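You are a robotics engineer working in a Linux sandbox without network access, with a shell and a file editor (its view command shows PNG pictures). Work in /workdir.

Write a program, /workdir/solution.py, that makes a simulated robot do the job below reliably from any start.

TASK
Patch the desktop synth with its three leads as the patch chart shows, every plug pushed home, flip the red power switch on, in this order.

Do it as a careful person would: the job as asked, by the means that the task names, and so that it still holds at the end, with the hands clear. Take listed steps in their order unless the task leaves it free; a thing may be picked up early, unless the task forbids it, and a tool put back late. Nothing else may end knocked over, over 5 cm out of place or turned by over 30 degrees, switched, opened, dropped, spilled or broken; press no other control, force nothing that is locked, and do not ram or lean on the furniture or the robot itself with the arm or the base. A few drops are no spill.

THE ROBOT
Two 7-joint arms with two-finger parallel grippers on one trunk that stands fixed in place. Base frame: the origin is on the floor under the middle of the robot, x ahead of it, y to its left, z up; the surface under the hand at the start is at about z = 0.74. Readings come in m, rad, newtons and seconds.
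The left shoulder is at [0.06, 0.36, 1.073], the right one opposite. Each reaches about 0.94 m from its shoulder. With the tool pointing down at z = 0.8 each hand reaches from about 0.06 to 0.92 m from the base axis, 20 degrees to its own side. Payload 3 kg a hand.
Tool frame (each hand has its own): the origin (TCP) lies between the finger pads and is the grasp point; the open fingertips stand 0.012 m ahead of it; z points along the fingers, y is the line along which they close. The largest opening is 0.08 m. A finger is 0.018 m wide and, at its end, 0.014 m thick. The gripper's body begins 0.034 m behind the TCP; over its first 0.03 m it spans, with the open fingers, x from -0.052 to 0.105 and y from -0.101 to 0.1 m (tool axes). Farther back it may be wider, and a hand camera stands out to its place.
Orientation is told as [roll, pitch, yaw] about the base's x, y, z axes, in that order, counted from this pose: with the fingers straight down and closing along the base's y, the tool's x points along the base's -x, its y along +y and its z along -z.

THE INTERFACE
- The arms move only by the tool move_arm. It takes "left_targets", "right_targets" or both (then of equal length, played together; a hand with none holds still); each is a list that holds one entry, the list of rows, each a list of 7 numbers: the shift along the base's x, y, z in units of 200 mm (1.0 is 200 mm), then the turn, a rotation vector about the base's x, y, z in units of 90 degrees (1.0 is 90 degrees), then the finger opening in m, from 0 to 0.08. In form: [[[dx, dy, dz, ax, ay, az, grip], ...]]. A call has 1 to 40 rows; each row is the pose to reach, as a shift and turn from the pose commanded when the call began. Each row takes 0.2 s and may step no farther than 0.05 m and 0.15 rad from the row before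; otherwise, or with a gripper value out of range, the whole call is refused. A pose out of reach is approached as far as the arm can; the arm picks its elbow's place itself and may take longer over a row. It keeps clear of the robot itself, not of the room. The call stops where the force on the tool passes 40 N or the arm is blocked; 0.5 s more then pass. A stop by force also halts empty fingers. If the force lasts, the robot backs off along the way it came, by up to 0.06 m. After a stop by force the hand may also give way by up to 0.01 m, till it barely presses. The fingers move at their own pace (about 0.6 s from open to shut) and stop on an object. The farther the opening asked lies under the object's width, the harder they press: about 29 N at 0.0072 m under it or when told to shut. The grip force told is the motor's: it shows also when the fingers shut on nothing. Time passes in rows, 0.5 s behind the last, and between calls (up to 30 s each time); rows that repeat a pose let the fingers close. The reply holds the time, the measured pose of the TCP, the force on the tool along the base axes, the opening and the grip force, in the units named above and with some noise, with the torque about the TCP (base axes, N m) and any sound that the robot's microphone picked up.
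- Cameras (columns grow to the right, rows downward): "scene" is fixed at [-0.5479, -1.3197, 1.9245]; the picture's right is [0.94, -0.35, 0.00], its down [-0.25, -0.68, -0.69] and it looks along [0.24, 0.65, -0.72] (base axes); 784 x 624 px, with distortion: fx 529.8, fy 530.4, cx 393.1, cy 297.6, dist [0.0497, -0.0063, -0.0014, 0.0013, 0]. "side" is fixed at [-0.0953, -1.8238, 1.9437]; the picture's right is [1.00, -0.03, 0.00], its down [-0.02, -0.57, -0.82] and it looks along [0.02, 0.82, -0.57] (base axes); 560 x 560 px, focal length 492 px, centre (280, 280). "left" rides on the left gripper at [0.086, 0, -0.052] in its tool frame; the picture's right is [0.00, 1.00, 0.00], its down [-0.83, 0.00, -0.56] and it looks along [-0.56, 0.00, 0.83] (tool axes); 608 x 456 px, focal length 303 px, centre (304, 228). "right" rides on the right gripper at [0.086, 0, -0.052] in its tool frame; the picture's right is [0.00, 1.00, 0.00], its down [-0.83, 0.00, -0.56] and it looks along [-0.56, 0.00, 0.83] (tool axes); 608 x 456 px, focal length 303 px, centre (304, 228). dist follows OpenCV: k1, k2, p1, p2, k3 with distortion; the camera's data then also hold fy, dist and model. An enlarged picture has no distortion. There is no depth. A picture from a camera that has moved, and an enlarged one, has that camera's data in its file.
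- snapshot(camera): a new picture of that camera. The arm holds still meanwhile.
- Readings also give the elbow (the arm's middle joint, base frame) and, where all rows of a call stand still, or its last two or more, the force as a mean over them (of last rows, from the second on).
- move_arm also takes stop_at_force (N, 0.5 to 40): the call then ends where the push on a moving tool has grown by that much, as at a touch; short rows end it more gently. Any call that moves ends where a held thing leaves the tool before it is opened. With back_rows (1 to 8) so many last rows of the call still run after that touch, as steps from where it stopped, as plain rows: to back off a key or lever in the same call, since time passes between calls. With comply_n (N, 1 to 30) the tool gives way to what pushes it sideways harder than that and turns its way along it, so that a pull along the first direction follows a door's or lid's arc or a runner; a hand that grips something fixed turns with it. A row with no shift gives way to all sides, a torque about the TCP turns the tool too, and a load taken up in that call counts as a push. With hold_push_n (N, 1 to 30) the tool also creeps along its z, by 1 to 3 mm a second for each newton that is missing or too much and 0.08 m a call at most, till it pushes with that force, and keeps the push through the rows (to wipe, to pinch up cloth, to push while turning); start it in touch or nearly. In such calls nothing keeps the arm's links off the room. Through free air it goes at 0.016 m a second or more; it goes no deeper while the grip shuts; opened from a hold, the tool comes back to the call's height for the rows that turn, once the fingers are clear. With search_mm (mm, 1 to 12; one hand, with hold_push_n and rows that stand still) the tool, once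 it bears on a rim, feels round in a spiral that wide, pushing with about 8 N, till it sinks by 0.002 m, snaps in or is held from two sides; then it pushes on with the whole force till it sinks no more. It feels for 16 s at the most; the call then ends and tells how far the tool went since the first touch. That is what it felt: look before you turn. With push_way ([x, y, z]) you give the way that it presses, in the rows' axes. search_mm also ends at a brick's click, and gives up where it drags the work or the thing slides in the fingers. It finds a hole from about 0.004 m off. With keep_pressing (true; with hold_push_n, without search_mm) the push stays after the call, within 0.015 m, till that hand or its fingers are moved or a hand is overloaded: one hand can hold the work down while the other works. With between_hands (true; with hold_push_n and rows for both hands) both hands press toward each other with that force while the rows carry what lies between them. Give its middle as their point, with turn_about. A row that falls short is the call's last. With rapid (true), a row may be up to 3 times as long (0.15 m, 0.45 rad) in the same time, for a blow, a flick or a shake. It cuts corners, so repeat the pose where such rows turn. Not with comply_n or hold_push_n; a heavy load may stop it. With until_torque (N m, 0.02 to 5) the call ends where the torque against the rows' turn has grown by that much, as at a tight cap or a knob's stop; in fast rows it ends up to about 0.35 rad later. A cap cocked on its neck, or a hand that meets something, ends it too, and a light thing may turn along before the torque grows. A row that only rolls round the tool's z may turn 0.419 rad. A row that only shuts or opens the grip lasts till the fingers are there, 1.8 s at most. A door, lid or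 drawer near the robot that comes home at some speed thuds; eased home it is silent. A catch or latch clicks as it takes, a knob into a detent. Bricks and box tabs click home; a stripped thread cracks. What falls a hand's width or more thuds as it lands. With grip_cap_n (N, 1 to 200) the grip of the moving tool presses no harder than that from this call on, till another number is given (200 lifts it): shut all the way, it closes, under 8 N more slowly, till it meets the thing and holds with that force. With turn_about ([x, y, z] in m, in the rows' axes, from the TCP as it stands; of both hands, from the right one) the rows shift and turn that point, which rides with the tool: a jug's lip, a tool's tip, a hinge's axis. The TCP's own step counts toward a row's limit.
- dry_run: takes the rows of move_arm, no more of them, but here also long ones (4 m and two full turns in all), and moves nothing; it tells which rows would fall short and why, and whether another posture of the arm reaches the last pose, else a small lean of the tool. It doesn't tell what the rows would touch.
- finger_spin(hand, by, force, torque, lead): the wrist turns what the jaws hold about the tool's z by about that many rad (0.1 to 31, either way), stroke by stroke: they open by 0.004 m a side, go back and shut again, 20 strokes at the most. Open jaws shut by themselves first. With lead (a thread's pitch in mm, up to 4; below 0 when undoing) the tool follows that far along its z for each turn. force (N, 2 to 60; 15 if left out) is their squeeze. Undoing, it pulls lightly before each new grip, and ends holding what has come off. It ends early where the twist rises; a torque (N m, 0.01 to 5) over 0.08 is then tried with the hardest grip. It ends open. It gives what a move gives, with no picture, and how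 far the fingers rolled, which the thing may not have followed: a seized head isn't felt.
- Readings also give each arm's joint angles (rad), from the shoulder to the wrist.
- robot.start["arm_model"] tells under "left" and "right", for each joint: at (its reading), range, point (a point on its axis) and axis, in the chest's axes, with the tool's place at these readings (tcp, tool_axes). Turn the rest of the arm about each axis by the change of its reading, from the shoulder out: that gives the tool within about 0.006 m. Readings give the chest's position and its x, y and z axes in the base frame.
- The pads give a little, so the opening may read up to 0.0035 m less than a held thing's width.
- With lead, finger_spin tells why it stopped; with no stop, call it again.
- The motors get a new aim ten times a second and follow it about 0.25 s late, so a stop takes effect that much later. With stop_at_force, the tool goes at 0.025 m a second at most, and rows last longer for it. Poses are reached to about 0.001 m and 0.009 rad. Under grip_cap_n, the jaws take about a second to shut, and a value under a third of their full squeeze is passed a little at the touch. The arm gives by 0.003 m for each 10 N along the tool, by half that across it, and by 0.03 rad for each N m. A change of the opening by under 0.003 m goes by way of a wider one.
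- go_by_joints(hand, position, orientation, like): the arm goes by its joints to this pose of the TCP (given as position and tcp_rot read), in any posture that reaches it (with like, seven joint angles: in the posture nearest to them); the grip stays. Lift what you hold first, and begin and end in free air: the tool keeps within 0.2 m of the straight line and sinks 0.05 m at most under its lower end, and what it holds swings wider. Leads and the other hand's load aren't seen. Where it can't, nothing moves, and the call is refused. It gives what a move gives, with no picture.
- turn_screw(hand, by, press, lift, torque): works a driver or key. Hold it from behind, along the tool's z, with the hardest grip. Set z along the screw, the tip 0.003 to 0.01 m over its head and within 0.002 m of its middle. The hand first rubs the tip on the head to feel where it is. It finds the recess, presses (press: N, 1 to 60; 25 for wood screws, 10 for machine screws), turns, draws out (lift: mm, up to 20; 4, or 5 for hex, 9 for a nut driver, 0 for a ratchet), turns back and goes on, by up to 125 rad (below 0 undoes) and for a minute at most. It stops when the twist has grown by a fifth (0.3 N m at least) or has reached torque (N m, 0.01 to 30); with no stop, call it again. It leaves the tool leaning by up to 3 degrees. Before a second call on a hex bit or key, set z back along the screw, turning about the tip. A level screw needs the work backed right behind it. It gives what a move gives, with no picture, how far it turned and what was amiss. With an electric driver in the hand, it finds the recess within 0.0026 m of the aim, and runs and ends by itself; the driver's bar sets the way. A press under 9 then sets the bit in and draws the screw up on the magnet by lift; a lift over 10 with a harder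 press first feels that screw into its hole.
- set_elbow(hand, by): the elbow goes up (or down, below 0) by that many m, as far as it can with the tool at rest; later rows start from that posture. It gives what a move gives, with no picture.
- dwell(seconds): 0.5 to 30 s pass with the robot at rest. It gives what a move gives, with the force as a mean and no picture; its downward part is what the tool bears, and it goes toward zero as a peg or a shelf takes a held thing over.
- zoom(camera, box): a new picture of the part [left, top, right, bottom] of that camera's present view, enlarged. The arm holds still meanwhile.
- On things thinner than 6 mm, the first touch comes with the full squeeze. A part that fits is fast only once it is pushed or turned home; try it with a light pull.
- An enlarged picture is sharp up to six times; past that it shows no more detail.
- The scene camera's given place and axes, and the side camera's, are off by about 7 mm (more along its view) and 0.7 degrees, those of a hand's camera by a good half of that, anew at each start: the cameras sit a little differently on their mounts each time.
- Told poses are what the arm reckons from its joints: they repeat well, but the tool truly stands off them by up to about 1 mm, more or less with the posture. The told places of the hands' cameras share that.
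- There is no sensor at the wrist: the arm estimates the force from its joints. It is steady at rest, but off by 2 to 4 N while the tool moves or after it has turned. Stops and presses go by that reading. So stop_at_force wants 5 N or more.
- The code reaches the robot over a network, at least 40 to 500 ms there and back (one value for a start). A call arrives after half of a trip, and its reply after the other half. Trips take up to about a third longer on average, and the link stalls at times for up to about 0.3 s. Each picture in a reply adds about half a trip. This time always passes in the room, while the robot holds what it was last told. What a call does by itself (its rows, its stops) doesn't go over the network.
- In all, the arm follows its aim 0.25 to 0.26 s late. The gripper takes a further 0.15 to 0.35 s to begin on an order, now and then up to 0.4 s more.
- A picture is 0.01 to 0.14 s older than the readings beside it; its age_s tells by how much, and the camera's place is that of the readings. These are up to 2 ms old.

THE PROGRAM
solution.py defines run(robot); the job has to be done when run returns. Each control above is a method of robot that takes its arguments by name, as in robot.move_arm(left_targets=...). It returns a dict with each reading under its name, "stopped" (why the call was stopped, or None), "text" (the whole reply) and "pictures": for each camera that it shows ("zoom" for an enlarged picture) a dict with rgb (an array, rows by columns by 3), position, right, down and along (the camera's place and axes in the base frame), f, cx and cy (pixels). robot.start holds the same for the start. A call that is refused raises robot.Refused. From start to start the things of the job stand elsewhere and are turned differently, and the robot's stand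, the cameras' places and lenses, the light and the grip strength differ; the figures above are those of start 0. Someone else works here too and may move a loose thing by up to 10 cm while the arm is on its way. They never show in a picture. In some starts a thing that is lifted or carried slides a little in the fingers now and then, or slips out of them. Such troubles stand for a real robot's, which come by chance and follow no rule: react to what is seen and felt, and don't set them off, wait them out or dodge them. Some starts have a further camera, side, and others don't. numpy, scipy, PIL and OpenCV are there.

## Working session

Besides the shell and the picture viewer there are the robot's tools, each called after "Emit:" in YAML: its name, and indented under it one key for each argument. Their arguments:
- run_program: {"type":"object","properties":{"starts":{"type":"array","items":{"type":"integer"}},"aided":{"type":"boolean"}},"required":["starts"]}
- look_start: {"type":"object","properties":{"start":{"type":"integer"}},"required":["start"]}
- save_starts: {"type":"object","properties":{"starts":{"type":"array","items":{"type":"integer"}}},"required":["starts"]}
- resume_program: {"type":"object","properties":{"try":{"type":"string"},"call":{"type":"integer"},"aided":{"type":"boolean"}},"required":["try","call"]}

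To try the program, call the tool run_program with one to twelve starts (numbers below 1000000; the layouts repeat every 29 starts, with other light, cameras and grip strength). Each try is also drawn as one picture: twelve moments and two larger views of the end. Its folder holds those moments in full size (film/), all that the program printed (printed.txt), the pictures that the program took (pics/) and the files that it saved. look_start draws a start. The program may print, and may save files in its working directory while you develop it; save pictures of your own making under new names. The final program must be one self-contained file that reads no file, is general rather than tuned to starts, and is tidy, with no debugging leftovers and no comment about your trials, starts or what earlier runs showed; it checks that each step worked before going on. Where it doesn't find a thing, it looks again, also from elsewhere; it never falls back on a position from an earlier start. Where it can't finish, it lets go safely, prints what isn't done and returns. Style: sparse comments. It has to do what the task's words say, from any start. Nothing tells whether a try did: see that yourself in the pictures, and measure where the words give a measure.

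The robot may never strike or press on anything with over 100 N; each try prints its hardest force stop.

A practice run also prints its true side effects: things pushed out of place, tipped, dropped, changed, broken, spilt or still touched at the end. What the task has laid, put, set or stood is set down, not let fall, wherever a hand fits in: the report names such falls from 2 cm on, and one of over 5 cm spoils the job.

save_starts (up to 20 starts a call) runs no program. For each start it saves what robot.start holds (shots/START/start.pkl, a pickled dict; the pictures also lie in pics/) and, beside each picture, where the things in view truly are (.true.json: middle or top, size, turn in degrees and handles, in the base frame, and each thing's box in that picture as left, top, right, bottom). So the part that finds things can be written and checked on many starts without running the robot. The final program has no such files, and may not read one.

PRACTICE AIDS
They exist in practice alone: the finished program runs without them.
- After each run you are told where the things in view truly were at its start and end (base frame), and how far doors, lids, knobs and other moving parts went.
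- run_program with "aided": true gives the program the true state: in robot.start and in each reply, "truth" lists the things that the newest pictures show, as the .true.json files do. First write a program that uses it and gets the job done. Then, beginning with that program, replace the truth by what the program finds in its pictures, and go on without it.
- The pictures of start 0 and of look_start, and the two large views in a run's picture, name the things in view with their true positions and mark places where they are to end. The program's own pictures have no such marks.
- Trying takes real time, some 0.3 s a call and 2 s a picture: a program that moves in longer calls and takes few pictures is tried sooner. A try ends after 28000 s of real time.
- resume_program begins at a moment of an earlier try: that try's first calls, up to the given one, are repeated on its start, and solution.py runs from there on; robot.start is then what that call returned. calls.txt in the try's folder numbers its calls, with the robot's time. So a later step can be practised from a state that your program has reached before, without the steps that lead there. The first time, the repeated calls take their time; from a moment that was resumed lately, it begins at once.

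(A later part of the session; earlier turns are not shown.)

Emit:
run_program:
  starts: [1600,1631,1662,1693,1724,1755,1786,1818,1850,1881,1913,1946]

```text
start 1600: the program ran to its end; ended at 705 s after 286 calls; force stops 0; side effects: none; picture: runs/045_start1600/film.png
truly, at the start (base frame, m): yellow synth lead middle [0.603, -0.209, 0.746]; yellow synth plug middle [0.721, -0.228, 0.747], turned -110.0 degrees; yellow synth plug middle [0.706, -0.268, 0.747], turned -109.0 degrees; green synth lead middle [0.534, -0.169, 0.743]; green synth plug middle [0.472, -0.068, 0.747], turned 21.0 degrees; green synth plug middle [0.511, -0.052, 0.747], turned 22.0 degrees; purple synth lead middle [0.517, 0.232, 0.743]; purple synth plug middle [0.636, 0.233, 0.747], turned -100.0 degrees; purple synth plug middle [0.629, 0.192, 0.747], turned -100.0 degrees; red power switch middle [0.743, -0.123, 0.856], turned to -14.0 degrees (shut -14.0, open 14.0); thumb nut middle [0.606, -0.487, 0.892], turned -90.0 degrees; desktop synth tune knob middle [0.8, 0.089, 0.86], turned to -20.0 degrees (shut -140.0, open 140.0); desktop synth speed knob middle [0.791, 0.034, 0.86], turned to 40.0 degrees (shut -140.0, open 140.0); desktop synth cutoff knob middle [0.775, -0.072, 0.86], turned to 75.0 degrees (shut -140.0, open 140.0); desktop synth volume knob middle [0.783, -0.02, 0.86], turned to -60.0 degrees (shut -140.0, open 140.0); valve guard middle [0.606, -0.555, 0.859], turned -90.0 degrees
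truly, at the end (base frame, m): yellow synth lead middle [0.616, 0.019, 0.775]; yellow synth plug middle [0.701, -0.066, 0.814], turned -99.0 degrees; yellow synth plug middle [0.724, 0.085, 0.774], turned -98.0 degrees; green synth lead middle [0.595, -0.02, 0.774]; green synth plug middle [0.714, 0.026, 0.774], turned -98.0 degrees; green synth plug middle [0.695, -0.101, 0.814], turned -99.0 degrees; purple synth lead middle [0.603, -0.049, 0.773]; purple synth plug middle [0.691, -0.131, 0.774], turned -99.0 degrees; purple synth plug middle [0.711, -0.004, 0.814], turned -98.0 degrees; red power switch middle [0.744, -0.123, 0.856], turned to 14.0 degrees (shut -14.0, open 14.0); thumb nut middle [0.606, -0.487, 0.892], turned -90.0 degrees; desktop synth cutoff knob middle [0.775, -0.072, 0.86], turned to 75.0 degrees (shut -140.0, open 140.0); desktop synth tune knob middle [0.8, 0.089, 0.86], turned to -20.0 degrees (shut -140.0, open 140.0); scrap tray middle [0.62, -0.375, 0.754], turned -88.0 degrees; desktop synth speed knob middle [0.791, 0.034, 0.86], turned to 40.0 degrees (shut -140.0, open 140.0); valve guard middle [0.606, -0.555, 0.859], turned -90.0 degrees
truly, parts that move: red power switch turns from -14 (shut) to 14 (open) degrees: -14 at the start, -14 to 14 on the way, 14 at the end; desktop synth tune knob turns from -140 (shut) to 140 (open) degrees: -20 at the start, -20 to -20 on the way, -20 at the end; desktop synth speed knob turns from -140 (shut) to 140 (open) degrees: 40 at the start, 40 to 40 on the way, 40 at the end; desktop synth cutoff knob turns from -140 (shut) to 140 (open) degrees: 75 at the start, 75 to 75 on the way, 75 at the end; desktop synth volume knob turns from -140 (shut) to 140 (open) degrees: -60 at the start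, -60 to -60 on the way, -60 at the end

start 1631: the program ran to its end; ended at 872 s after 358 calls; force stops 0; side effects: none; picture: runs/045_start1631/film.png
truly, at the start (base frame, m): yellow synth lead middle [0.712, -0.129, 0.743]; yellow synth plug middle [0.831, -0.143, 0.747], turned -107.0 degrees; yellow synth plug middle [0.818, -0.183, 0.747], turned -107.0 degrees; green synth lead middle [0.645, 0.025, 0.743]; green synth plug middle [0.574, 0.12, 0.747], turned 26.0 degrees; green synth plug middle [0.612, 0.139, 0.747], turned 26.0 degrees; purple synth lead middle [0.543, 0.357, 0.743]; purple synth plug middle [0.656, 0.319, 0.747], turned -119.0 degrees; purple synth plug middle [0.636, 0.282, 0.747], turned -119.0 degrees; red power switch middle [0.798, -0.044, 0.856], turned to -14.0 degrees (shut -14.0, open 14.0); thumb nut middle [0.656, -0.387, 0.892], turned -90.0 degrees; desktop synth tune knob middle [0.788, 0.175, 0.86], turned to -20.0 degrees (shut -140.0, open 140.0); desktop synth speed knob middle [0.797, 0.12, 0.86], turned to 40.0 degrees (shut -140.0, open 140.0); desktop synth volume knob middle [0.805, 0.066, 0.86], turned to -60.0 degrees (shut -140.0, open 140.0); valve guard middle [0.656, -0.455, 0.859], turned -90.0 degrees; desktop synth cutoff knob middle [0.814, 0.015, 0.86], turned to 75.0 degrees (shut -140.0, open 140.0)
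truly, at the end (base frame, m): yellow synth lead middle [0.636, 0.053, 0.778]; yellow synth plug middle [0.741, -0.003, 0.814], turned -81.0 degrees; yellow synth plug middle [0.718, 0.148, 0.774], turned -80.0 degrees; green synth lead middle [0.627, 0.009, 0.775]; green synth plug middle [0.726, 0.089, 0.774], turned -81.0 degrees; green synth plug middle [0.746, -0.037, 0.814], turned -81.0 degrees; purple synth lead middle [0.643, -0.016, 0.773]; purple synth plug middle [0.752, -0.068, 0.774], turned -82.0 degrees; purple synth plug middle [0.731, 0.059, 0.814], turned -80.0 degrees; red power switch middle [0.799, -0.044, 0.856], turned to 14.0 degrees (shut -14.0, open 14.0); thumb nut middle [0.656, -0.387, 0.892], turned -90.0 degrees; valve guard middle [0.656, -0.455, 0.859], turned -90.0 degrees; desktop synth tune knob middle [0.788, 0.175, 0.86], turned to -20.0 degrees (shut -140.0, open 140.0); valve middle [0.656, -0.429, 0.828], turned -90.0 degrees; desktop synth speed knob middle [0.797, 0.12, 0.86], turned to 40.0 degrees (shut -140.0, open 140.0); thumb nut middle [0.656, -0.523, 0.892], turned -90.0 degrees
truly, parts that move: red power switch turns from -14 (shut) to 14 (open) degrees: -14 at the start, -14 to 14 on the way, 14 at the end; desktop synth tune knob turns from -140 (shut) to 140 (open) degrees: -20 at the start, -20 to -20 on the way, -20 at the end; desktop synth speed knob turns from -140 (shut) to 140 (open) degrees: 40 at the start, 40 to 40 on the way, 40 at the end; desktop synth volume knob turns from -140 (shut) to 140 (open) degrees: -60 at the start, -60 to -60 on the way, -60 at the end; desktop synth cutoff knob turns from -140 (shut) to 140 (open) degrees: 75 at the start, 75 to 75 on the way, 75 at the end; preamp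 gain knob turns from -140 (shut) to 140 (open) degrees: -140 at the start, -140 to -140 on the way, -140 at the end

start 1662: the program ran to its end; ended at 655 s after 267 calls; force stops 0; side effects: purple synth lead is still touched; picture: runs/045_start1662/film.png
truly, at the start (base frame, m): yellow synth lead middle [0.654, -0.315, 0.743]; yellow synth plug middle [0.742, -0.271, 0.747], turned -49.0 degrees; yellow synth plug middle [0.77, -0.303, 0.747], turned -49.0 degrees; green synth lead middle [0.66, -0.158, 0.743]; green synth plug middle [0.588, -0.064, 0.747], turned 27.0 degrees; green synth plug middle [0.625, -0.045, 0.747], turned 27.0 degrees; purple synth lead middle [0.617, 0.22, 0.743]; purple synth plug middle [0.73, 0.255, 0.747], turned -83.0 degrees; purple synth plug middle [0.735, 0.213, 0.747], turned -83.0 degrees; red power switch middle [0.724, -0.122, 0.857], turned to -14.0 degrees (shut -14.0, open 14.0); desktop synth tune knob middle [0.784, 0.089, 0.86], turned to -20.0 degrees (shut -140.0, open 140.0); desktop synth speed knob middle [0.775, 0.035, 0.86], turned to 40.0 degrees (shut -140.0, open 140.0); thumb nut middle [0.606, -0.487, 0.892], turned -90.0 degrees; desktop synth volume knob middle [0.766, -0.019, 0.86], turned to -60.0 degrees (shut -140.0, open 140.0); desktop synth cutoff knob middle [0.758, -0.071, 0.86], turned to 75.0 degrees (shut -140.0, open 140.0); desktop synth middle [0.76, -0.018, 0.797], turned -99.0 degrees
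truly, at the end (base frame, m): yellow synth lead middle [0.589, 0.177, 0.752]; yellow synth plug middle [0.608, 0.315, 0.747], turned 9.0 degrees; yellow synth plug middle [0.707, 0.086, 0.774], turned -99.0 degrees; green synth lead middle [0.578, -0.021, 0.777]; green synth plug middle [0.699, 0.027, 0.774], turned -99.0 degrees; green synth plug middle [0.678, -0.099, 0.814], turned -99.0 degrees; purple synth lead middle [0.624, -0.108, 0.835]; purple synth plug middle [0.672, -0.13, 0.774], turned -100.0 degrees; purple synth plug middle [0.53, -0.112, 0.763], turned -133.0 degrees; red power switch middle [0.725, -0.122, 0.856], turned to -14.0 degrees (shut -14.0, open 14.0); desktop synth cutoff knob middle [0.758, -0.071, 0.86], turned to 75.0 degrees (shut -140.0, open 140.0); desktop synth volume knob middle [0.766, -0.02, 0.86], turned to -60.0 degrees (shut -140.0, open 140.0); desktop synth middle [0.76, -0.019, 0.797], turned -99.0 degrees; scrap tray middle [0.621, -0.381, 0.754], turned -92.0 degrees; thumb nut middle [0.606, -0.487, 0.892], turned -90.0 degrees; desktop synth speed knob middle [0.775, 0.035, 0.86], turned to 40.0 degrees (shut -140.0, open 140.0)
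truly, parts that move: red power switch turns from -14 (shut) to 14 (open) degrees: -14 at the start, -14 to -14 on the way, -14 at the end; desktop synth tune knob turns from -140 (shut) to 140 (open) degrees: -20 at the start, -20 to -20 on the way, -20 at the end; desktop synth speed knob turns from -140 (shut) to 140 (open) degrees: 40 at the start, 40 to 40 on the way, 40 at the end; desktop synth volume knob turns from -140 (shut) to 140 (open) degrees: -60 at the start, -60 to -60 on the way, -60 at the end; desktop synth cutoff knob turns from -140 (shut) to 140 (open) degrees: 75 at the start, 75 to 75 on the way, 75 at the end
Stopped: a cable is hooked on the left hand
Not done: the purple plug in AMP IN, the yellow plug in FILTER IN, the power switch

start 1693: the program ran to its end; ended at 622 s after 282 calls; force stops 0; side effects: none; picture: runs/045_start1693/film.png
truly, at the start (base frame, m): yellow synth lead middle [0.567, -0.229, 0.743]; yellow synth plug middle [0.686, -0.227, 0.747], turned -99.0 degrees; yellow synth plug middle [0.679, -0.269, 0.747], turned -99.0 degrees; green synth lead middle [0.477, -0.017, 0.743]; green synth plug middle [0.526, 0.091, 0.747], turned -35.0 degrees; green synth plug middle [0.561, 0.068, 0.747], turned -35.0 degrees; purple synth lead middle [0.52, 0.211, 0.743]; purple synth plug middle [0.633, 0.25, 0.747], turned -81.0 degrees; purple synth plug middle [0.639, 0.209, 0.747], turned -81.0 degrees; red power switch middle [0.696, -0.123, 0.856], turned to -14.0 degrees (shut -14.0, open 14.0); desktop synth tune knob middle [0.738, 0.092, 0.86], turned to -20.0 degrees (shut -140.0, open 140.0); desktop synth speed knob middle [0.734, 0.037, 0.86], turned to 40.0 degrees (shut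 -140.0, open 140.0); thumb nut middle [0.606, -0.487, 0.892], turned -90.0 degrees; desktop synth volume knob middle [0.729, -0.018, 0.86], turned to -60.0 degrees (shut -140.0, open 140.0); desktop synth cutoff knob middle [0.725, -0.07, 0.86], turned to 75.0 degrees (shut -140.0, open 140.0); desktop synth middle [0.723, -0.017, 0.797], turned -95.0 degrees
truly, at the end (base frame, m): yellow synth lead middle [0.558, 0.009, 0.776]; yellow synth plug middle [0.65, -0.069, 0.814], turned -95.0 degrees; yellow synth plug middle [0.662, 0.083, 0.774], turned -94.0 degrees; green synth lead middle [0.542, -0.031, 0.775]; green synth plug middle [0.657, 0.023, 0.774], turned -94.0 degrees; green synth plug middle [0.648, -0.104, 0.814], turned -95.0 degrees; purple synth lead middle [0.551, -0.06, 0.773]; purple synth plug middle [0.645, -0.135, 0.774], turned -95.0 degrees; purple synth plug middle [0.655, -0.007, 0.814], turned -94.0 degrees; red power switch middle [0.697, -0.124, 0.856], turned to 14.0 degrees (shut -14.0, open 14.0); thumb nut middle [0.606, -0.487, 0.892], turned -90.0 degrees; desktop synth cutoff knob middle [0.725, -0.07, 0.86], turned to 75.0 degrees (shut -140.0, open 140.0); desktop synth tune knob middle [0.738, 0.092, 0.86], turned to -20.0 degrees (shut -140.0, open 140.0); desktop synth speed knob middle [0.734, 0.037, 0.86], turned to 40.0 degrees (shut -140.0, open 140.0); desktop synth volume knob middle [0.729, -0.018, 0.86], turned to -60.0 degrees (shut -140.0, open 140.0); scrap tray middle [0.62, -0.375, 0.754], turned -88.0 degrees
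truly, parts that move: red power switch turns from -14 (shut) to 14 (open) degrees: -14 at the start, -14 to 14 on the way, 14 at the end; desktop synth tune knob turns from -140 (shut) to 140 (open) degrees: -20 at the start, -20 to -20 on the way, -20 at the end; desktop synth speed knob turns from -140 (shut) to 140 (open) degrees: 40 at the start, 40 to 40 on the way, 40 at the end; desktop synth volume knob turns from -140 (shut) to 140 (open) degrees: -60 at the start, -60 to -60 on the way, -60 at the end; desktop synth cutoff knob turns from -140 (shut) to 140 (open) degrees: 75 at the start, 75 to 75 on the way, 75 at the end

start 1724: the program ran to its end; ended at 849 s after 336 calls; force stops 0; side effects: none; picture: runs/045_start1724/film.png
truly, at the start (base frame, m): yellow synth lead middle [0.596, -0.098, 0.743]; yellow synth plug middle [0.715, -0.099, 0.747], turned -100.0 degrees; yellow synth plug middle [0.707, -0.14, 0.747], turned -100.0 degrees; green synth lead middle [0.665, 0.068, 0.743]; green synth plug middle [0.617, 0.177, 0.747], turned 14.0 degrees; green synth plug middle [0.658, 0.187, 0.747], turned 14.0 degrees; purple synth lead middle [0.586, 0.315, 0.743]; purple synth plug middle [0.693, 0.366, 0.747], turned -75.0 degrees; purple synth plug middle [0.705, 0.326, 0.747], turned -74.0 degrees; red power switch middle [0.746, -0.021, 0.856], turned to -14.0 degrees (shut -14.0, open 14.0); desktop synth tune knob middle [0.774, 0.197, 0.86], turned to -20.0 degrees (shut -140.0, open 140.0); desktop synth speed knob middle [0.773, 0.142, 0.86], turned to 40.0 degrees (shut -140.0, open 140.0); thumb nut middle [0.606, -0.387, 0.892], turned -90.0 degrees; desktop synth volume knob middle [0.772, 0.087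, 0.86], turned to -60.0 degrees (shut -140.0, open 140.0); desktop synth cutoff knob middle [0.772, 0.035, 0.86], turned to 75.0 degrees (shut -140.0, open 140.0)
truly, at the end (base frame, m): yellow synth lead middle [0.602, 0.101, 0.776]; yellow synth plug middle [0.7, 0.029, 0.814], turned -91.0 degrees; yellow synth plug middle [0.7, 0.181, 0.774], turned -89.0 degrees; green synth lead middle [0.588, 0.058, 0.777]; green synth plug middle [0.7, 0.121, 0.774], turned -90.0 degrees; green synth plug middle [0.699, -0.006, 0.814], turned -91.0 degrees; purple synth lead middle [0.598, 0.029, 0.774]; purple synth plug middle [0.698, -0.037, 0.774], turned -91.0 degrees; purple synth plug middle [0.7, 0.091, 0.814], turned -90.0 degrees; red power switch middle [0.75, -0.022, 0.856], turned to 13.9 degrees (shut -14.0, open 14.0); thumb nut middle [0.606, -0.387, 0.892], turned -90.0 degrees; valve guard middle [0.606, -0.455, 0.859], turned -90.0 degrees; valve middle [0.606, -0.429, 0.828], turned -90.0 degrees; desktop synth tune knob middle [0.774, 0.196, 0.86], turned to -20.0 degrees (shut -140.0, open 140.0); desktop synth speed knob middle [0.774, 0.141, 0.86], turned to 40.0 degrees (shut -140.0, open 140.0); thumb nut middle [0.606, -0.523, 0.892], turned -90.0 degrees
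truly, parts that move: red power switch turns from -14 (shut) to 14 (open) degrees: -14 at the start, -14 to 13.9 on the way, 13.9 at the end; desktop synth tune knob turns from -140 (shut) to 140 (open) degrees: -20 at the start, -20 to -20 on the way, -20 at the end; desktop synth speed knob turns from -140 (shut) to 140 (open) degrees: 40 at the start, 40 to 40 on the way, 40 at the end; desktop synth volume knob turns from -140 (shut) to 140 (open) degrees: -60 at the start, -60 to -60 on the way, -60 at the end; desktop synth cutoff knob turns from -140 (shut) to 140 (open) degrees: 75 at the start, 75 to 75 on the way, 75 at the end; preamp gain knob turns from -140 (shut) to 140 (open) degrees: -140 at the start, -140 to -140 on the way, -140 at the end

start 1755: the program ran to its end; ended at 819 s after 353 calls; force stops 0; side effects: none; picture: runs/045_start1755/film.png
truly, at the start (base frame, m): yellow synth lead middle [0.651, -0.26, 0.743]; yellow synth plug middle [0.744, -0.191, 0.747], turned -58.0 degrees; yellow synth plug middle [0.766, -0.226, 0.747], turned -58.0 degrees; green synth lead middle [0.681, 0.055, 0.743]; green synth plug middle [0.663, 0.173, 0.747], turned -1.0 degrees; green synth plug middle [0.705, 0.172, 0.747], turned -1.0 degrees; purple synth lead middle [0.738, 0.273, 0.743]; purple synth plug middle [0.854, 0.297, 0.747], turned -88.0 degrees; purple synth plug middle [0.856, 0.255, 0.747], turned -88.0 degrees; red power switch middle [0.812, -0.08, 0.856], turned to -14.0 degrees (shut -14.0, open 14.0); thumb nut middle [0.706, -0.437, 0.892], turned -90.0 degrees; desktop synth tune knob middle [0.819, 0.139, 0.86], turned to -20.0 degrees (shut -140.0, open 140.0); desktop synth speed knob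 middle [0.824, 0.085, 0.86], turned to 40.0 degrees (shut -140.0, open 140.0)
truly, at the end (base frame, m): yellow synth lead middle [0.656, 0.031, 0.778]; yellow synth plug middle [0.759, -0.034, 0.814], turned -86.0 degrees; yellow synth plug middle [0.747, 0.118, 0.774], turned -85.0 degrees; green synth lead middle [0.646, -0.013, 0.777]; green synth plug middle [0.751, 0.059, 0.774], turned -85.0 degrees; green synth plug middle [0.762, -0.069, 0.814], turned -86.0 degrees; purple synth lead middle [0.659, -0.039, 0.773]; purple synth plug middle [0.764, -0.099, 0.774], turned -86.0 degrees; purple synth plug middle [0.754, 0.029, 0.814], turned -85.0 degrees; red power switch middle [0.813, -0.08, 0.856], turned to 13.9 degrees (shut -14.0, open 14.0); thumb nut middle [0.706, -0.437, 0.892], turned -90.0 degrees; desktop synth tune knob middle [0.82, 0.139, 0.86], turned to -20.0 degrees (shut -140.0, open 140.0); desktop synth speed knob middle [0.824, 0.085, 0.86], turned to 40.0 degrees (shut -140.0, open 140.0); valve guard middle [0.706, -0.505, 0.859], turned -90.0 degrees; valve middle [0.706, -0.479, 0.828], turned -90.0 degrees; scrap tray middle [0.72, -0.325, 0.754], turned -88.0 degrees
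truly, parts that move: red power switch turns from -14 (shut) to 14 (open) degrees: -14 at the start, -14 to 14 on the way, 13.9 at the end; desktop synth tune knob turns from -140 (shut) to 140 (open) degrees: -20 at the start, -20 to -20 on the way, -20 at the end; desktop synth speed knob turns from -140 (shut) to 140 (open) degrees: 40 at the start, 40 to 40 on the way, 40 at the end; desktop synth volume knob turns from -140 (shut) to 140 (open) degrees: -60 at the start, -60 to -60 on the way, -60 at the end; desktop synth cutoff knob turns from -140 (shut) to 140 (open) degrees: 75 at the start, 75 to 75 on the way, 75 at the end

start 1786: the program ran to its end; ended at 770 s after 309 calls; force stops 0; side effects: none; picture: runs/045_start1786/film.png
truly, at the start (base frame, m): yellow synth lead middle [0.688, -0.384, 0.743]; yellow synth plug middle [0.787, -0.317, 0.747], turned -66.0 degrees; yellow synth plug middle [0.804, -0.356, 0.747], turned -66.0 degrees; green synth lead middle [0.528, -0.211, 0.743]; green synth plug middle [0.508, -0.094, 0.747], turned 0.0 degrees; green synth plug middle [0.55, -0.094, 0.747], turned 0.0 degrees; purple synth lead middle [0.641, 0.147, 0.743]; purple synth plug middle [0.76, 0.141, 0.747], turned -103.0 degrees; purple synth plug middle [0.75, 0.1, 0.747], turned -103.0 degrees; red power switch middle [0.703, -0.222, 0.856], turned to -14.0 degrees (shut -14.0, open 14.0); thumb nut middle [0.606, -0.587, 0.892], turned -90.0 degrees
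truly, at the end (base frame, m): yellow synth lead middle [0.574, -0.082, 0.781]; yellow synth plug middle [0.682, -0.014, 0.774], turned 83.0 degrees; yellow synth plug middle [0.661, -0.165, 0.814], turned 82.0 degrees; green synth lead middle [0.556, -0.121, 0.771]; green synth plug middle [0.673, -0.073, 0.774], turned -98.0 degrees; green synth plug middle [0.656, -0.2, 0.814], turned -98.0 degrees; purple synth lead middle [0.562, -0.149, 0.773]; purple synth plug middle [0.652, -0.23, 0.774], turned -99.0 degrees; purple synth plug middle [0.669, -0.103, 0.814], turned -97.0 degrees; red power switch middle [0.704, -0.222, 0.856], turned to 14.0 degrees (shut -14.0, open 14.0); desktop synth cutoff knob middle [0.735, -0.17, 0.86], turned to 75.0 degrees (shut -140.0, open 140.0); desktop synth volume knob middle [0.742, -0.118, 0.86], turned to -60.0 degrees (shut -140.0, open 140.0); desktop synth speed knob middle [0.75, -0.064, 0.86], turned to 40.0 degrees (shut -140.0, open 140.0); desktop synth middle [0.736, -0.117, 0.797], turned -98.0 degrees; desktop synth tune knob middle [0.757, -0.009, 0.86], turned to -20.0 degrees (shut -140.0, open 140.0); teal band t-shirt middle [0.627, 0.434, 0.766], its own corners (two of the hem, then the upper outer ends) [[0.645, 0.427, 0.741], [0.611, 0.485, 0.741], [0.589, 0.521, 0.745], [0.693, 0.361, 0.741]], the middle of its top edge [0.626, 0.549, 0.741], 24% lying open
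truly, parts that move: red power switch turns from -14 (shut) to 14 (open) degrees: -14 at the start, -14 to 14 on the way, 14 at the end; desktop synth cutoff knob turns from -140 (shut) to 140 (open) degrees: 75 at the start, 75 to 75 on the way, 75 at the end; desktop synth volume knob turns from -140 (shut) to 140 (open) degrees: -60 at the start, -60 to -60 on the way, -60 at the end; desktop synth speed knob turns from -140 (shut) to 140 (open) degrees: 40 at the start, 40 to 40 on the way, 40 at the end; desktop synth tune knob turns from -140 (shut) to 140 (open) degrees: -20 at the start, -20 to -20 on the way, -20 at the end

start 1818: the program ran to its end; ended at 819 s after 353 calls; force stops 0; side effects: none; picture: runs/045_start1818/film.png
truly, at the start (base frame, m): yellow synth lead middle [0.747, -0.309, 0.743]; yellow synth plug middle [0.865, -0.297, 0.747], turned -95.0 degrees; yellow synth plug middle [0.862, -0.339, 0.747], turned -95.0 degrees; green synth lead middle [0.661, -0.157, 0.743]; green synth plug middle [0.576, -0.074, 0.747], turned 35.0 degrees; green synth plug middle [0.611, -0.05, 0.747], turned 35.0 degrees; purple synth lead middle [0.564, 0.169, 0.743]; purple synth plug middle [0.683, 0.175, 0.747], turned -97.0 degrees; purple synth plug middle [0.677, 0.133, 0.747], turned -97.0 degrees; red power switch middle [0.728, -0.186, 0.857], turned to -14.0 degrees (shut -14.0, open 14.0); desktop synth cutoff knob middle [0.755, -0.131, 0.861], turned to 75.0 degrees (shut -140.0, open 140.0); desktop synth tune knob middle [0.763, 0.031, 0.86], turned to -20.0 degrees (shut -140.0, open 140.0); thumb nut middle [0.656, -0.537, 0.892], turned -90.0 degrees; desktop synth volume knob middle [0.758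, -0.079, 0.86], turned to -60.0 degrees (shut -140.0, open 140.0); desktop synth speed knob middle [0.76, -0.024, 0.86], turned to 40.0 degrees (shut -140.0, open 140.0); scrap tray middle [0.67, -0.425, 0.754], turned -88.0 degrees
truly, at the end (base frame, m): yellow synth lead middle [0.589, -0.056, 0.775]; yellow synth plug middle [0.682, -0.133, 0.814], turned -93.0 degrees; yellow synth plug middle [0.691, 0.019, 0.774], turned -93.0 degrees; green synth lead middle [0.579, -0.122, 0.769]; green synth plug middle [0.688, -0.04, 0.774], turned -93.0 degrees; green synth plug middle [0.681, -0.168, 0.814], turned -93.0 degrees; purple synth lead middle [0.586, -0.125, 0.773]; purple synth plug middle [0.679, -0.199, 0.774], turned -94.0 degrees; purple synth plug middle [0.685, -0.071, 0.814], turned -92.0 degrees; red power switch middle [0.731, -0.186, 0.856], turned to 14.0 degrees (shut -14.0, open 14.0); desktop synth cutoff knob middle [0.757, -0.131, 0.86], turned to 75.0 degrees (shut -140.0, open 140.0); desktop synth volume knob middle [0.76, -0.079, 0.86], turned to -60.0 degrees (shut -140.0, open 140.0); thumb nut middle [0.656, -0.537, 0.892], turned -90.0 degrees; desktop synth tune knob middle [0.766, 0.03, 0.86], turned to -20.0 degrees (shut -140.0, open 140.0); desktop synth speed knob middle [0.763, -0.024, 0.86], turned to 40.0 degrees (shut -140.0, open 140.0); desktop synth middle [0.754, -0.079, 0.797], turned -93.0 degrees
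truly, parts that move: red power switch turns from -14 (shut) to 14 (open) degrees: -14 at the start, -14 to 14 on the way, 14 at the end; desktop synth cutoff knob turns from -140 (shut) to 140 (open) degrees: 75 at the start, 75 to 75 on the way, 75 at the end; desktop synth tune knob turns from -140 (shut) to 140 (open) degrees: -20 at the start, -20 to -20 on the way, -20 at the end; desktop synth volume knob turns from -140 (shut) to 140 (open) degrees: -60 at the start, -60 to -60 on the way, -60 at the end; desktop synth speed knob turns from -140 (shut) to 140 (open) degrees: 40 at the start, 40 to 40 on the way, 40 at the end

start 1850: the program ran to its end; ended at 779 s after 357 calls; force stops 0; side effects: none; picture: runs/045_start1850/film.png
truly, at the start (base frame, m): yellow synth lead middle [0.601, -0.229, 0.743]; yellow synth plug middle [0.717, -0.202, 0.747], turned -88.0 degrees; yellow synth plug middle [0.719, -0.244, 0.747], turned -88.0 degrees; green synth lead middle [0.541, -0.129, 0.743]; green synth plug middle [0.49, -0.021, 0.747], turned 15.0 degrees; green synth plug middle [0.531, -0.01, 0.747], turned 15.0 degrees; purple synth lead middle [0.683, 0.214, 0.743]; purple synth plug middle [0.802, 0.22, 0.747], turned -97.0 degrees; purple synth plug middle [0.796, 0.178, 0.747], turned -97.0 degrees; red power switch middle [0.745, -0.116, 0.856], turned to -14.0 degrees (shut -14.0, open 14.0); thumb nut middle [0.606, -0.487, 0.892], turned -90.0 degrees; desktop synth tune knob middle [0.796, 0.098, 0.86], turned to -20.0 degrees (shut -140.0, open 140.0); desktop synth speed knob middle [0.789, 0.043, 0.86], turned to 40.0 degrees (shut -140.0, open 140.0); valve guard middle [0.606, -0.555, 0.859], turned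 -90.0 degrees; desktop synth volume knob middle [0.783, -0.011, 0.86], turned to -60.0 degrees (shut -140.0, open 140.0)
truly, at the end (base frame, m): yellow synth lead middle [0.613, 0.023, 0.775]; yellow synth plug middle [0.702, -0.06, 0.814], turned -97.0 degrees; yellow synth plug middle [0.719, 0.092, 0.774], turned -96.0 degrees; green synth lead middle [0.595, -0.017, 0.775]; green synth plug middle [0.713, 0.032, 0.774], turned -97.0 degrees; green synth plug middle [0.697, -0.095, 0.814], turned -97.0 degrees; purple synth lead middle [0.603, -0.046, 0.773]; purple synth plug middle [0.694, -0.125, 0.774], turned -97.0 degrees; purple synth plug middle [0.709, 0.002, 0.814], turned -96.0 degrees; red power switch middle [0.747, -0.116, 0.856], turned to 13.8 degrees (shut -14.0, open 14.0); thumb nut middle [0.606, -0.487, 0.892], turned -90.0 degrees; desktop synth cutoff knob middle [0.777, -0.063, 0.86], turned to 75.0 degrees (shut -140.0, open 140.0); desktop synth tune knob middle [0.796, 0.098, 0.86], turned to -20.0 degrees (shut -140.0, open 140.0); scrap tray middle [0.62, -0.375, 0.754], turned -88.0 degrees; desktop synth speed knob middle [0.789, 0.043, 0.86], turned to 40.0 degrees (shut -140.0, open 140.0); valve guard middle [0.606, -0.555, 0.859], turned -90.0 degrees
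truly, parts that move: red power switch turns from -14 (shut) to 14 (open) degrees: -14 at the start, -14 to 14 on the way, 13.8 at the end; desktop synth tune knob turns from -140 (shut) to 140 (open) degrees: -20 at the start, -20 to -20 on the way, -20 at the end; desktop synth speed knob turns from -140 (shut) to 140 (open) degrees: 40 at the start, 40 to 40 on the way, 40 at the end; desktop synth volume knob turns from -140 (shut) to 140 (open) degrees: -60 at the start, -60 to -60 on the way, -60 at the end; desktop synth cutoff knob turns from -140 (shut) to 140 (open) degrees: 75 at the start, 75 to 75 on the way, 75 at the end

start 1881: the program ran to its end; ended at 733 s after 307 calls; force stops 0; side effects: none; picture: runs/045_start1881/film.png
truly, at the start (base frame, m): yellow synth lead middle [0.661, -0.347, 0.743]; yellow synth plug middle [0.775, -0.312, 0.747], turned -83.0 degrees; yellow synth plug middle [0.78, -0.354, 0.747], turned -83.0 degrees; green synth lead middle [0.554, -0.182, 0.743]; green synth plug middle [0.599, -0.072, 0.747], turned -33.0 degrees; green synth plug middle [0.635, -0.095, 0.747], turned -33.0 degrees; purple synth lead middle [0.741, 0.228, 0.743]; purple synth plug middle [0.854, 0.19, 0.747], turned -119.0 degrees; purple synth plug middle [0.833, 0.153, 0.747], turned -119.0 degrees; red power switch middle [0.74, -0.178, 0.856], turned to -14.0 degrees (shut -14.0, open 14.0); thumb nut middle [0.656, -0.537, 0.892], turned -90.0 degrees; desktop synth tune knob middle [0.814, 0.028, 0.86], turned to -20.0 degrees (shut -140.0, open 140.0); desktop synth speed knob middle [0.802, -0.025, 0.86], turned to 40.0 degrees (shut -140.0, open 140.0)
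truly, at the end (base frame, m): yellow synth lead middle [0.626, -0.026, 0.775]; yellow synth plug middle [0.703, -0.118, 0.814], turned -104.0 degrees; yellow synth plug middle [0.739, 0.03, 0.774], turned -103.0 degrees; green synth lead middle [0.603, -0.065, 0.774]; green synth plug middle [0.725, -0.028, 0.774], turned -103.0 degrees; green synth plug middle [0.696, -0.152, 0.814], turned -104.0 degrees; purple synth lead middle [0.607, -0.094, 0.773]; purple synth plug middle [0.689, -0.182, 0.774], turned -104.0 degrees; purple synth plug middle [0.717, -0.057, 0.814], turned -103.0 degrees; red power switch middle [0.742, -0.179, 0.856], turned to 13.8 degrees (shut -14.0, open 14.0); desktop synth cutoff knob middle [0.777, -0.129, 0.86], turned to 75.0 degrees (shut -140.0, open 140.0); desktop synth volume knob middle [0.789, -0.079, 0.86], turned to -60.0 degrees (shut -140.0, open 140.0); thumb nut middle [0.656, -0.537, 0.892], turned -90.0 degrees; desktop synth speed knob middle [0.802, -0.025, 0.86], turned to 40.0 degrees (shut -140.0, open 140.0); desktop synth tune knob middle [0.815, 0.028, 0.86], turned to -20.0 degrees (shut -140.0, open 140.0); desktop synth middle [0.783, -0.077, 0.797], turned -103.0 degrees
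truly, parts that move: red power switch turns from -14 (shut) to 14 (open) degrees: -14 at the start, -14 to 14 on the way, 13.8 at the end; desktop synth tune knob turns from -140 (shut) to 140 (open) degrees: -20 at the start, -20 to -20 on the way, -20 at the end; desktop synth speed knob turns from -140 (shut) to 140 (open) degrees: 40 at the start, 40 to 40 on the way, 40 at the end; desktop synth cutoff knob turns from -140 (shut) to 140 (open) degrees: 75 at the start, 75 to 75 on the way, 75 at the end; desktop synth volume knob turns from -140 (shut) to 140 (open) degrees: -60 at the start, -60 to -60 on the way, -60 at the end

start 1913: the program ran to its end; ended at 670 s after 296 calls; force stops 0; side effects: none; picture: runs/045_start1913/film.png
truly, at the start (base frame, m): yellow synth lead middle [0.628, -0.101, 0.743]; yellow synth plug middle [0.745, -0.121, 0.747], turned -110.0 degrees; yellow synth plug middle [0.731, -0.16, 0.747], turned -110.0 degrees; green synth lead middle [0.526, 0.047, 0.743]; green synth plug middle [0.563, 0.16, 0.747], turned -28.0 degrees; green synth plug middle [0.6, 0.14, 0.747], turned -28.0 degrees; purple synth lead middle [0.489, 0.222, 0.743]; purple synth plug middle [0.581, 0.296, 0.747], turned -62.0 degrees; purple synth plug middle [0.601, 0.259, 0.747], turned -61.0 degrees; red power switch middle [0.706, -0.009, 0.856], turned to -14.0 degrees (shut -14.0, open 14.0); thumb nut middle [0.606, -0.387, 0.892], turned -90.0 degrees; desktop synth cutoff knob middle [0.735, 0.044, 0.86], turned to 75.0 degrees (shut -140.0, open 140.0); valve guard middle [0.606, -0.455, 0.859], turned -90.0 degrees; valve middle [0.606, -0.429, 0.828], turned -90.0 degrees; scrap tray middle [0.62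, -0.275, 0.754], turned -88.0 degrees; desktop synth volume knob middle [0.74, 0.096, 0.86], turned to -60.0 degrees (shut -140.0, open 140.0)
truly, at the end (base frame, m): yellow synth lead middle [0.57, 0.126, 0.775]; yellow synth plug middle [0.66, 0.045, 0.814], turned -96.0 degrees; yellow synth plug middle [0.675, 0.197, 0.774], turned -95.0 degrees; green synth lead middle [0.553, 0.085, 0.775]; green synth plug middle [0.669, 0.138, 0.774], turned -95.0 degrees; green synth plug middle [0.658, 0.01, 0.814], turned -96.0 degrees; purple synth lead middle [0.561, 0.056, 0.773]; purple synth plug middle [0.654, -0.02, 0.774], turned -96.0 degrees; purple synth plug middle [0.667, 0.107, 0.814], turned -95.0 degrees; red power switch middle [0.707, -0.01, 0.856], turned to 14.0 degrees (shut -14.0, open 14.0); thumb nut middle [0.606, -0.387, 0.892], turned -90.0 degrees; valve guard middle [0.606, -0.455, 0.859], turned -90.0 degrees; valve middle [0.606, -0.429, 0.828], turned -90.0 degrees; desktop synth tune knob middle [0.75, 0.205, 0.86], turned to -20.0 degrees (shut -140.0, open 140.0); desktop synth speed knob middle [0.745, 0.151, 0.86], turned to 40.0 degrees (shut -140.0, open 140.0); desktop synth volume knob middle [0.74, 0.096, 0.86], turned to -60.0 degrees (shut -140.0, open 140.0)
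truly, parts that move: red power switch turns from -14 (shut) to 14 (open) degrees: -14 at the start, -14 to 14 on the way, 14 at the end; desktop synth cutoff knob turns from -140 (shut) to 140 (open) degrees: 75 at the start, 75 to 75 on the way, 75 at the end; desktop synth volume knob turns from -140 (shut) to 140 (open) degrees: -60 at the start, -60 to -60 on the way, -60 at the end; desktop synth tune knob turns from -140 (shut) to 140 (open) degrees: -20 at the start, -20 to -20 on the way, -20 at the end; desktop synth speed knob turns from -140 (shut) to 140 (open) degrees: 40 at the start, 40 to 40 on the way, 40 at the end

start 1946: the program ran to its end; ended at 868 s after 403 calls; force stops 0; side effects: none; picture: runs/045_start1946/film.png
truly, at the start (base frame, m): yellow synth lead middle [0.614, -0.26, 0.743]; yellow synth plug middle [0.712, -0.202, 0.747], turned -60.0 degrees; yellow synth plug middle [0.733, -0.238, 0.747], turned -60.0 degrees; green synth lead middle [0.608, -0.085, 0.743]; green synth plug middle [0.533, 0.007, 0.747], turned 29.0 degrees; green synth plug middle [0.569, 0.027, 0.747], turned 29.0 degrees; purple synth lead middle [0.791, 0.228, 0.743]; purple synth plug middle [0.883, 0.304, 0.747], turned -60.0 degrees; purple synth plug middle [0.904, 0.268, 0.747], turned -60.0 degrees; red power switch middle [0.762, -0.07, 0.856], turned to -14.0 degrees (shut -14.0, open 14.0); thumb nut middle [0.656, -0.437, 0.892], turned -90.0 degrees; valve guard middle [0.656, -0.505, 0.859], turned -90.0 degrees; valve middle [0.656, -0.479, 0.828], turned -90.0 degrees; thumb nut middle [0.656, -0.573, 0.892], turned -90.0 degrees; desktop synth tune knob middle [0.802, 0.145, 0.861], turned to -20.0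 degrees (shut -140.0, open 140.0); milky valve middle [0.656, -0.531, 0.828], turned -90.0 degrees
truly, at the end (base frame, m): yellow synth lead middle [0.634, 0.043, 0.783]; yellow synth plug middle [0.735, -0.028, 0.814], turned -89.0 degrees; yellow synth plug middle [0.732, 0.125, 0.774], turned -88.0 degrees; green synth lead middle [0.623, -0.004, 0.778]; green synth plug middle [0.733, 0.065, 0.774], turned -88.0 degrees; green synth plug middle [0.736, -0.063, 0.814], turned -89.0 degrees; purple synth lead middle [0.633, -0.033, 0.777]; purple synth plug middle [0.737, -0.094, 0.774], turned -90.0 degrees; purple synth plug middle [0.733, 0.035, 0.814], turned -88.0 degrees; red power switch middle [0.787, -0.077, 0.856], turned to 14.0 degrees (shut -14.0, open 14.0); thumb nut middle [0.656, -0.437, 0.892], turned -90.0 degrees; desktop synth tune knob middle [0.806, 0.142, 0.86], turned to -20.0 degrees (shut -140.0, open 140.0); valve guard middle [0.656, -0.505, 0.859], turned -90.0 degrees; desktop synth speed knob middle [0.807, 0.087, 0.86], turned to 40.0 degrees (shut -140.0, open 140.0); valve middle [0.656, -0.479, 0.828], turned -90.0 degrees; scrap tray middle [0.67, -0.325, 0.754], turned -88.0 degrees
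truly, parts that move: red power switch turns from -14 (shut) to 14 (open) degrees: -14 at the start, -14 to 14 on the way, 14 at the end; desktop synth tune knob turns from -140 (shut) to 140 (open) degrees: -20 at the start, -20 to -20 on the way, -20 at the end; desktop synth speed knob turns from -140 (shut) to 140 (open) degrees: 40 at the start, 40 to 40 on the way, 40 at the end; desktop synth volume knob turns from -140 (shut) to 140 (open) degrees: -60 at the start, -60 to -60 on the way, -60 at the end; desktop synth cutoff knob turns from -140 (shut) to 140 (open) degrees: 75 at the start, 75 to 75 on the way, 75 at the end
```

View /workdir/runs/045_start1662/film.png

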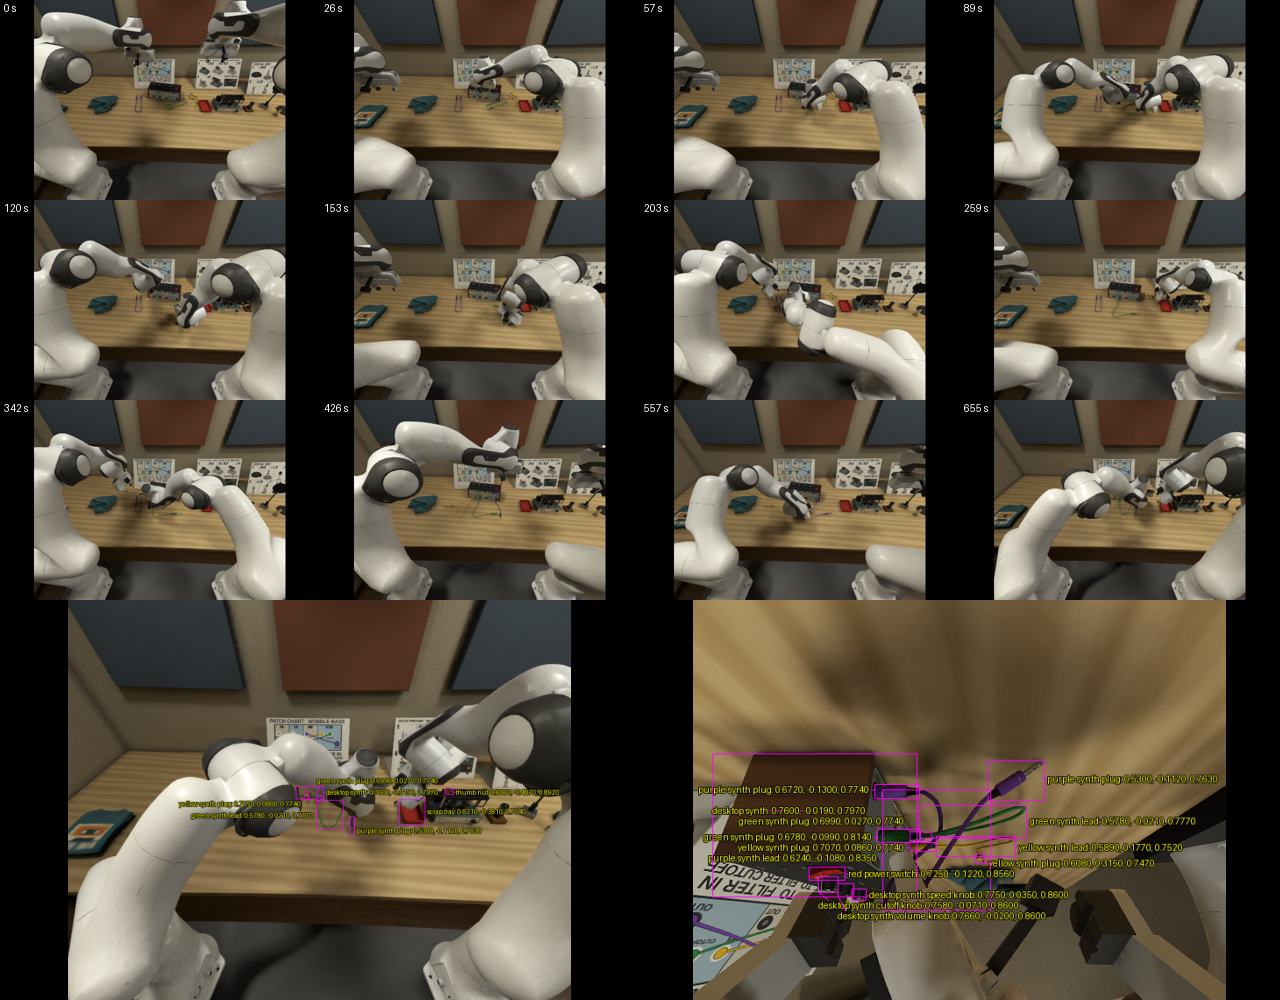

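```bash
cd /workdir && cp solution.py dev/final_045.py && cp dev/act.py dev/act_045.py && ls runs/045_start1662 && ls runs/045_start1662/pics | tail -30 && tail -60 runs/045_start1662/calls.txt | cut -c1-200
```

```text
calls.txt
film
film.png
pics
printed.txt
solution.py
226_zoom.json
226_zoom.png
227_zoom.json
227_zoom.png
228_zoom.json
228_zoom.png
231_zoom.json
231_zoom.png
249_left.json
249_left.png
250_right.json
250_right.png
251_zoom.json
251_zoom.png
252_zoom.json
252_zoom.png
253_zoom.json
253_zoom.png
256_zoom.json
256_zoom.png
267_left.json
267_left.png
270_left.json
270_left.png
271_right.json
271_right.png
272_zoom.json
272_zoom.png
275_right.json
275_right.png
208 534.3 s snapshot
209 535.0 s zoom
210 535.8 s zoom
211 536.4 s zoom
212 539.8 s move_arm
213 544.9 s move_arm
214 545.2 s zoom
215 548.1 s move_arm
216 549.9 s move_arm
217 552.9 s move_arm
218 555.8 s move_arm
219 557.2 s move_arm
220 559.0 s move_arm
221 564.0 s move_arm
222 568.9 s move_arm
223 570.3 s move_arm
224 570.5 s snapshot
225 573.6 s move_arm
226 577.2 s move_arm
227 577.5 s snapshot
228 577.8 s snapshot
229 578.2 s zoom
230 580.9 s move_arm
231 584.7 s move_arm
232 584.9 s snapshot
233 587.5 s move_arm
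234 588.9 s move_arm
235 590.2 s move_arm
236 591.6 s move_arm
237 593.0 s move_arm
238 594.3 s move_arm
239 596.0 s move_arm
240 598.4 s move_arm
241 599.3 s move_arm
242 600.8 s move_arm
243 603.4 s move_arm
244 606.9 s move_arm
245 608.0 s move_arm
246 610.3 s move_arm
247 611.5 s move_arm
248 614.2 s move_arm
249 615.9 s move_arm
250 619.6 s move_arm
251 620.7 s move_arm
252 622.7 s move_arm
253 623.8 s move_arm
254 626.8 s move_arm
255 628.5 s move_arm
256 632.2 s move_arm
257 633.3 s move_arm
258 635.2 s move_arm
259 636.4 s move_arm
260 639.3 s move_arm
261 642.0 s move_arm
262 644.7 s move_arm
263 645.9 s move_arm
264 648.0 s move_arm
265 649.1 s move_arm
266 652.3 s move_arm
267 655.0 s move_arm
```

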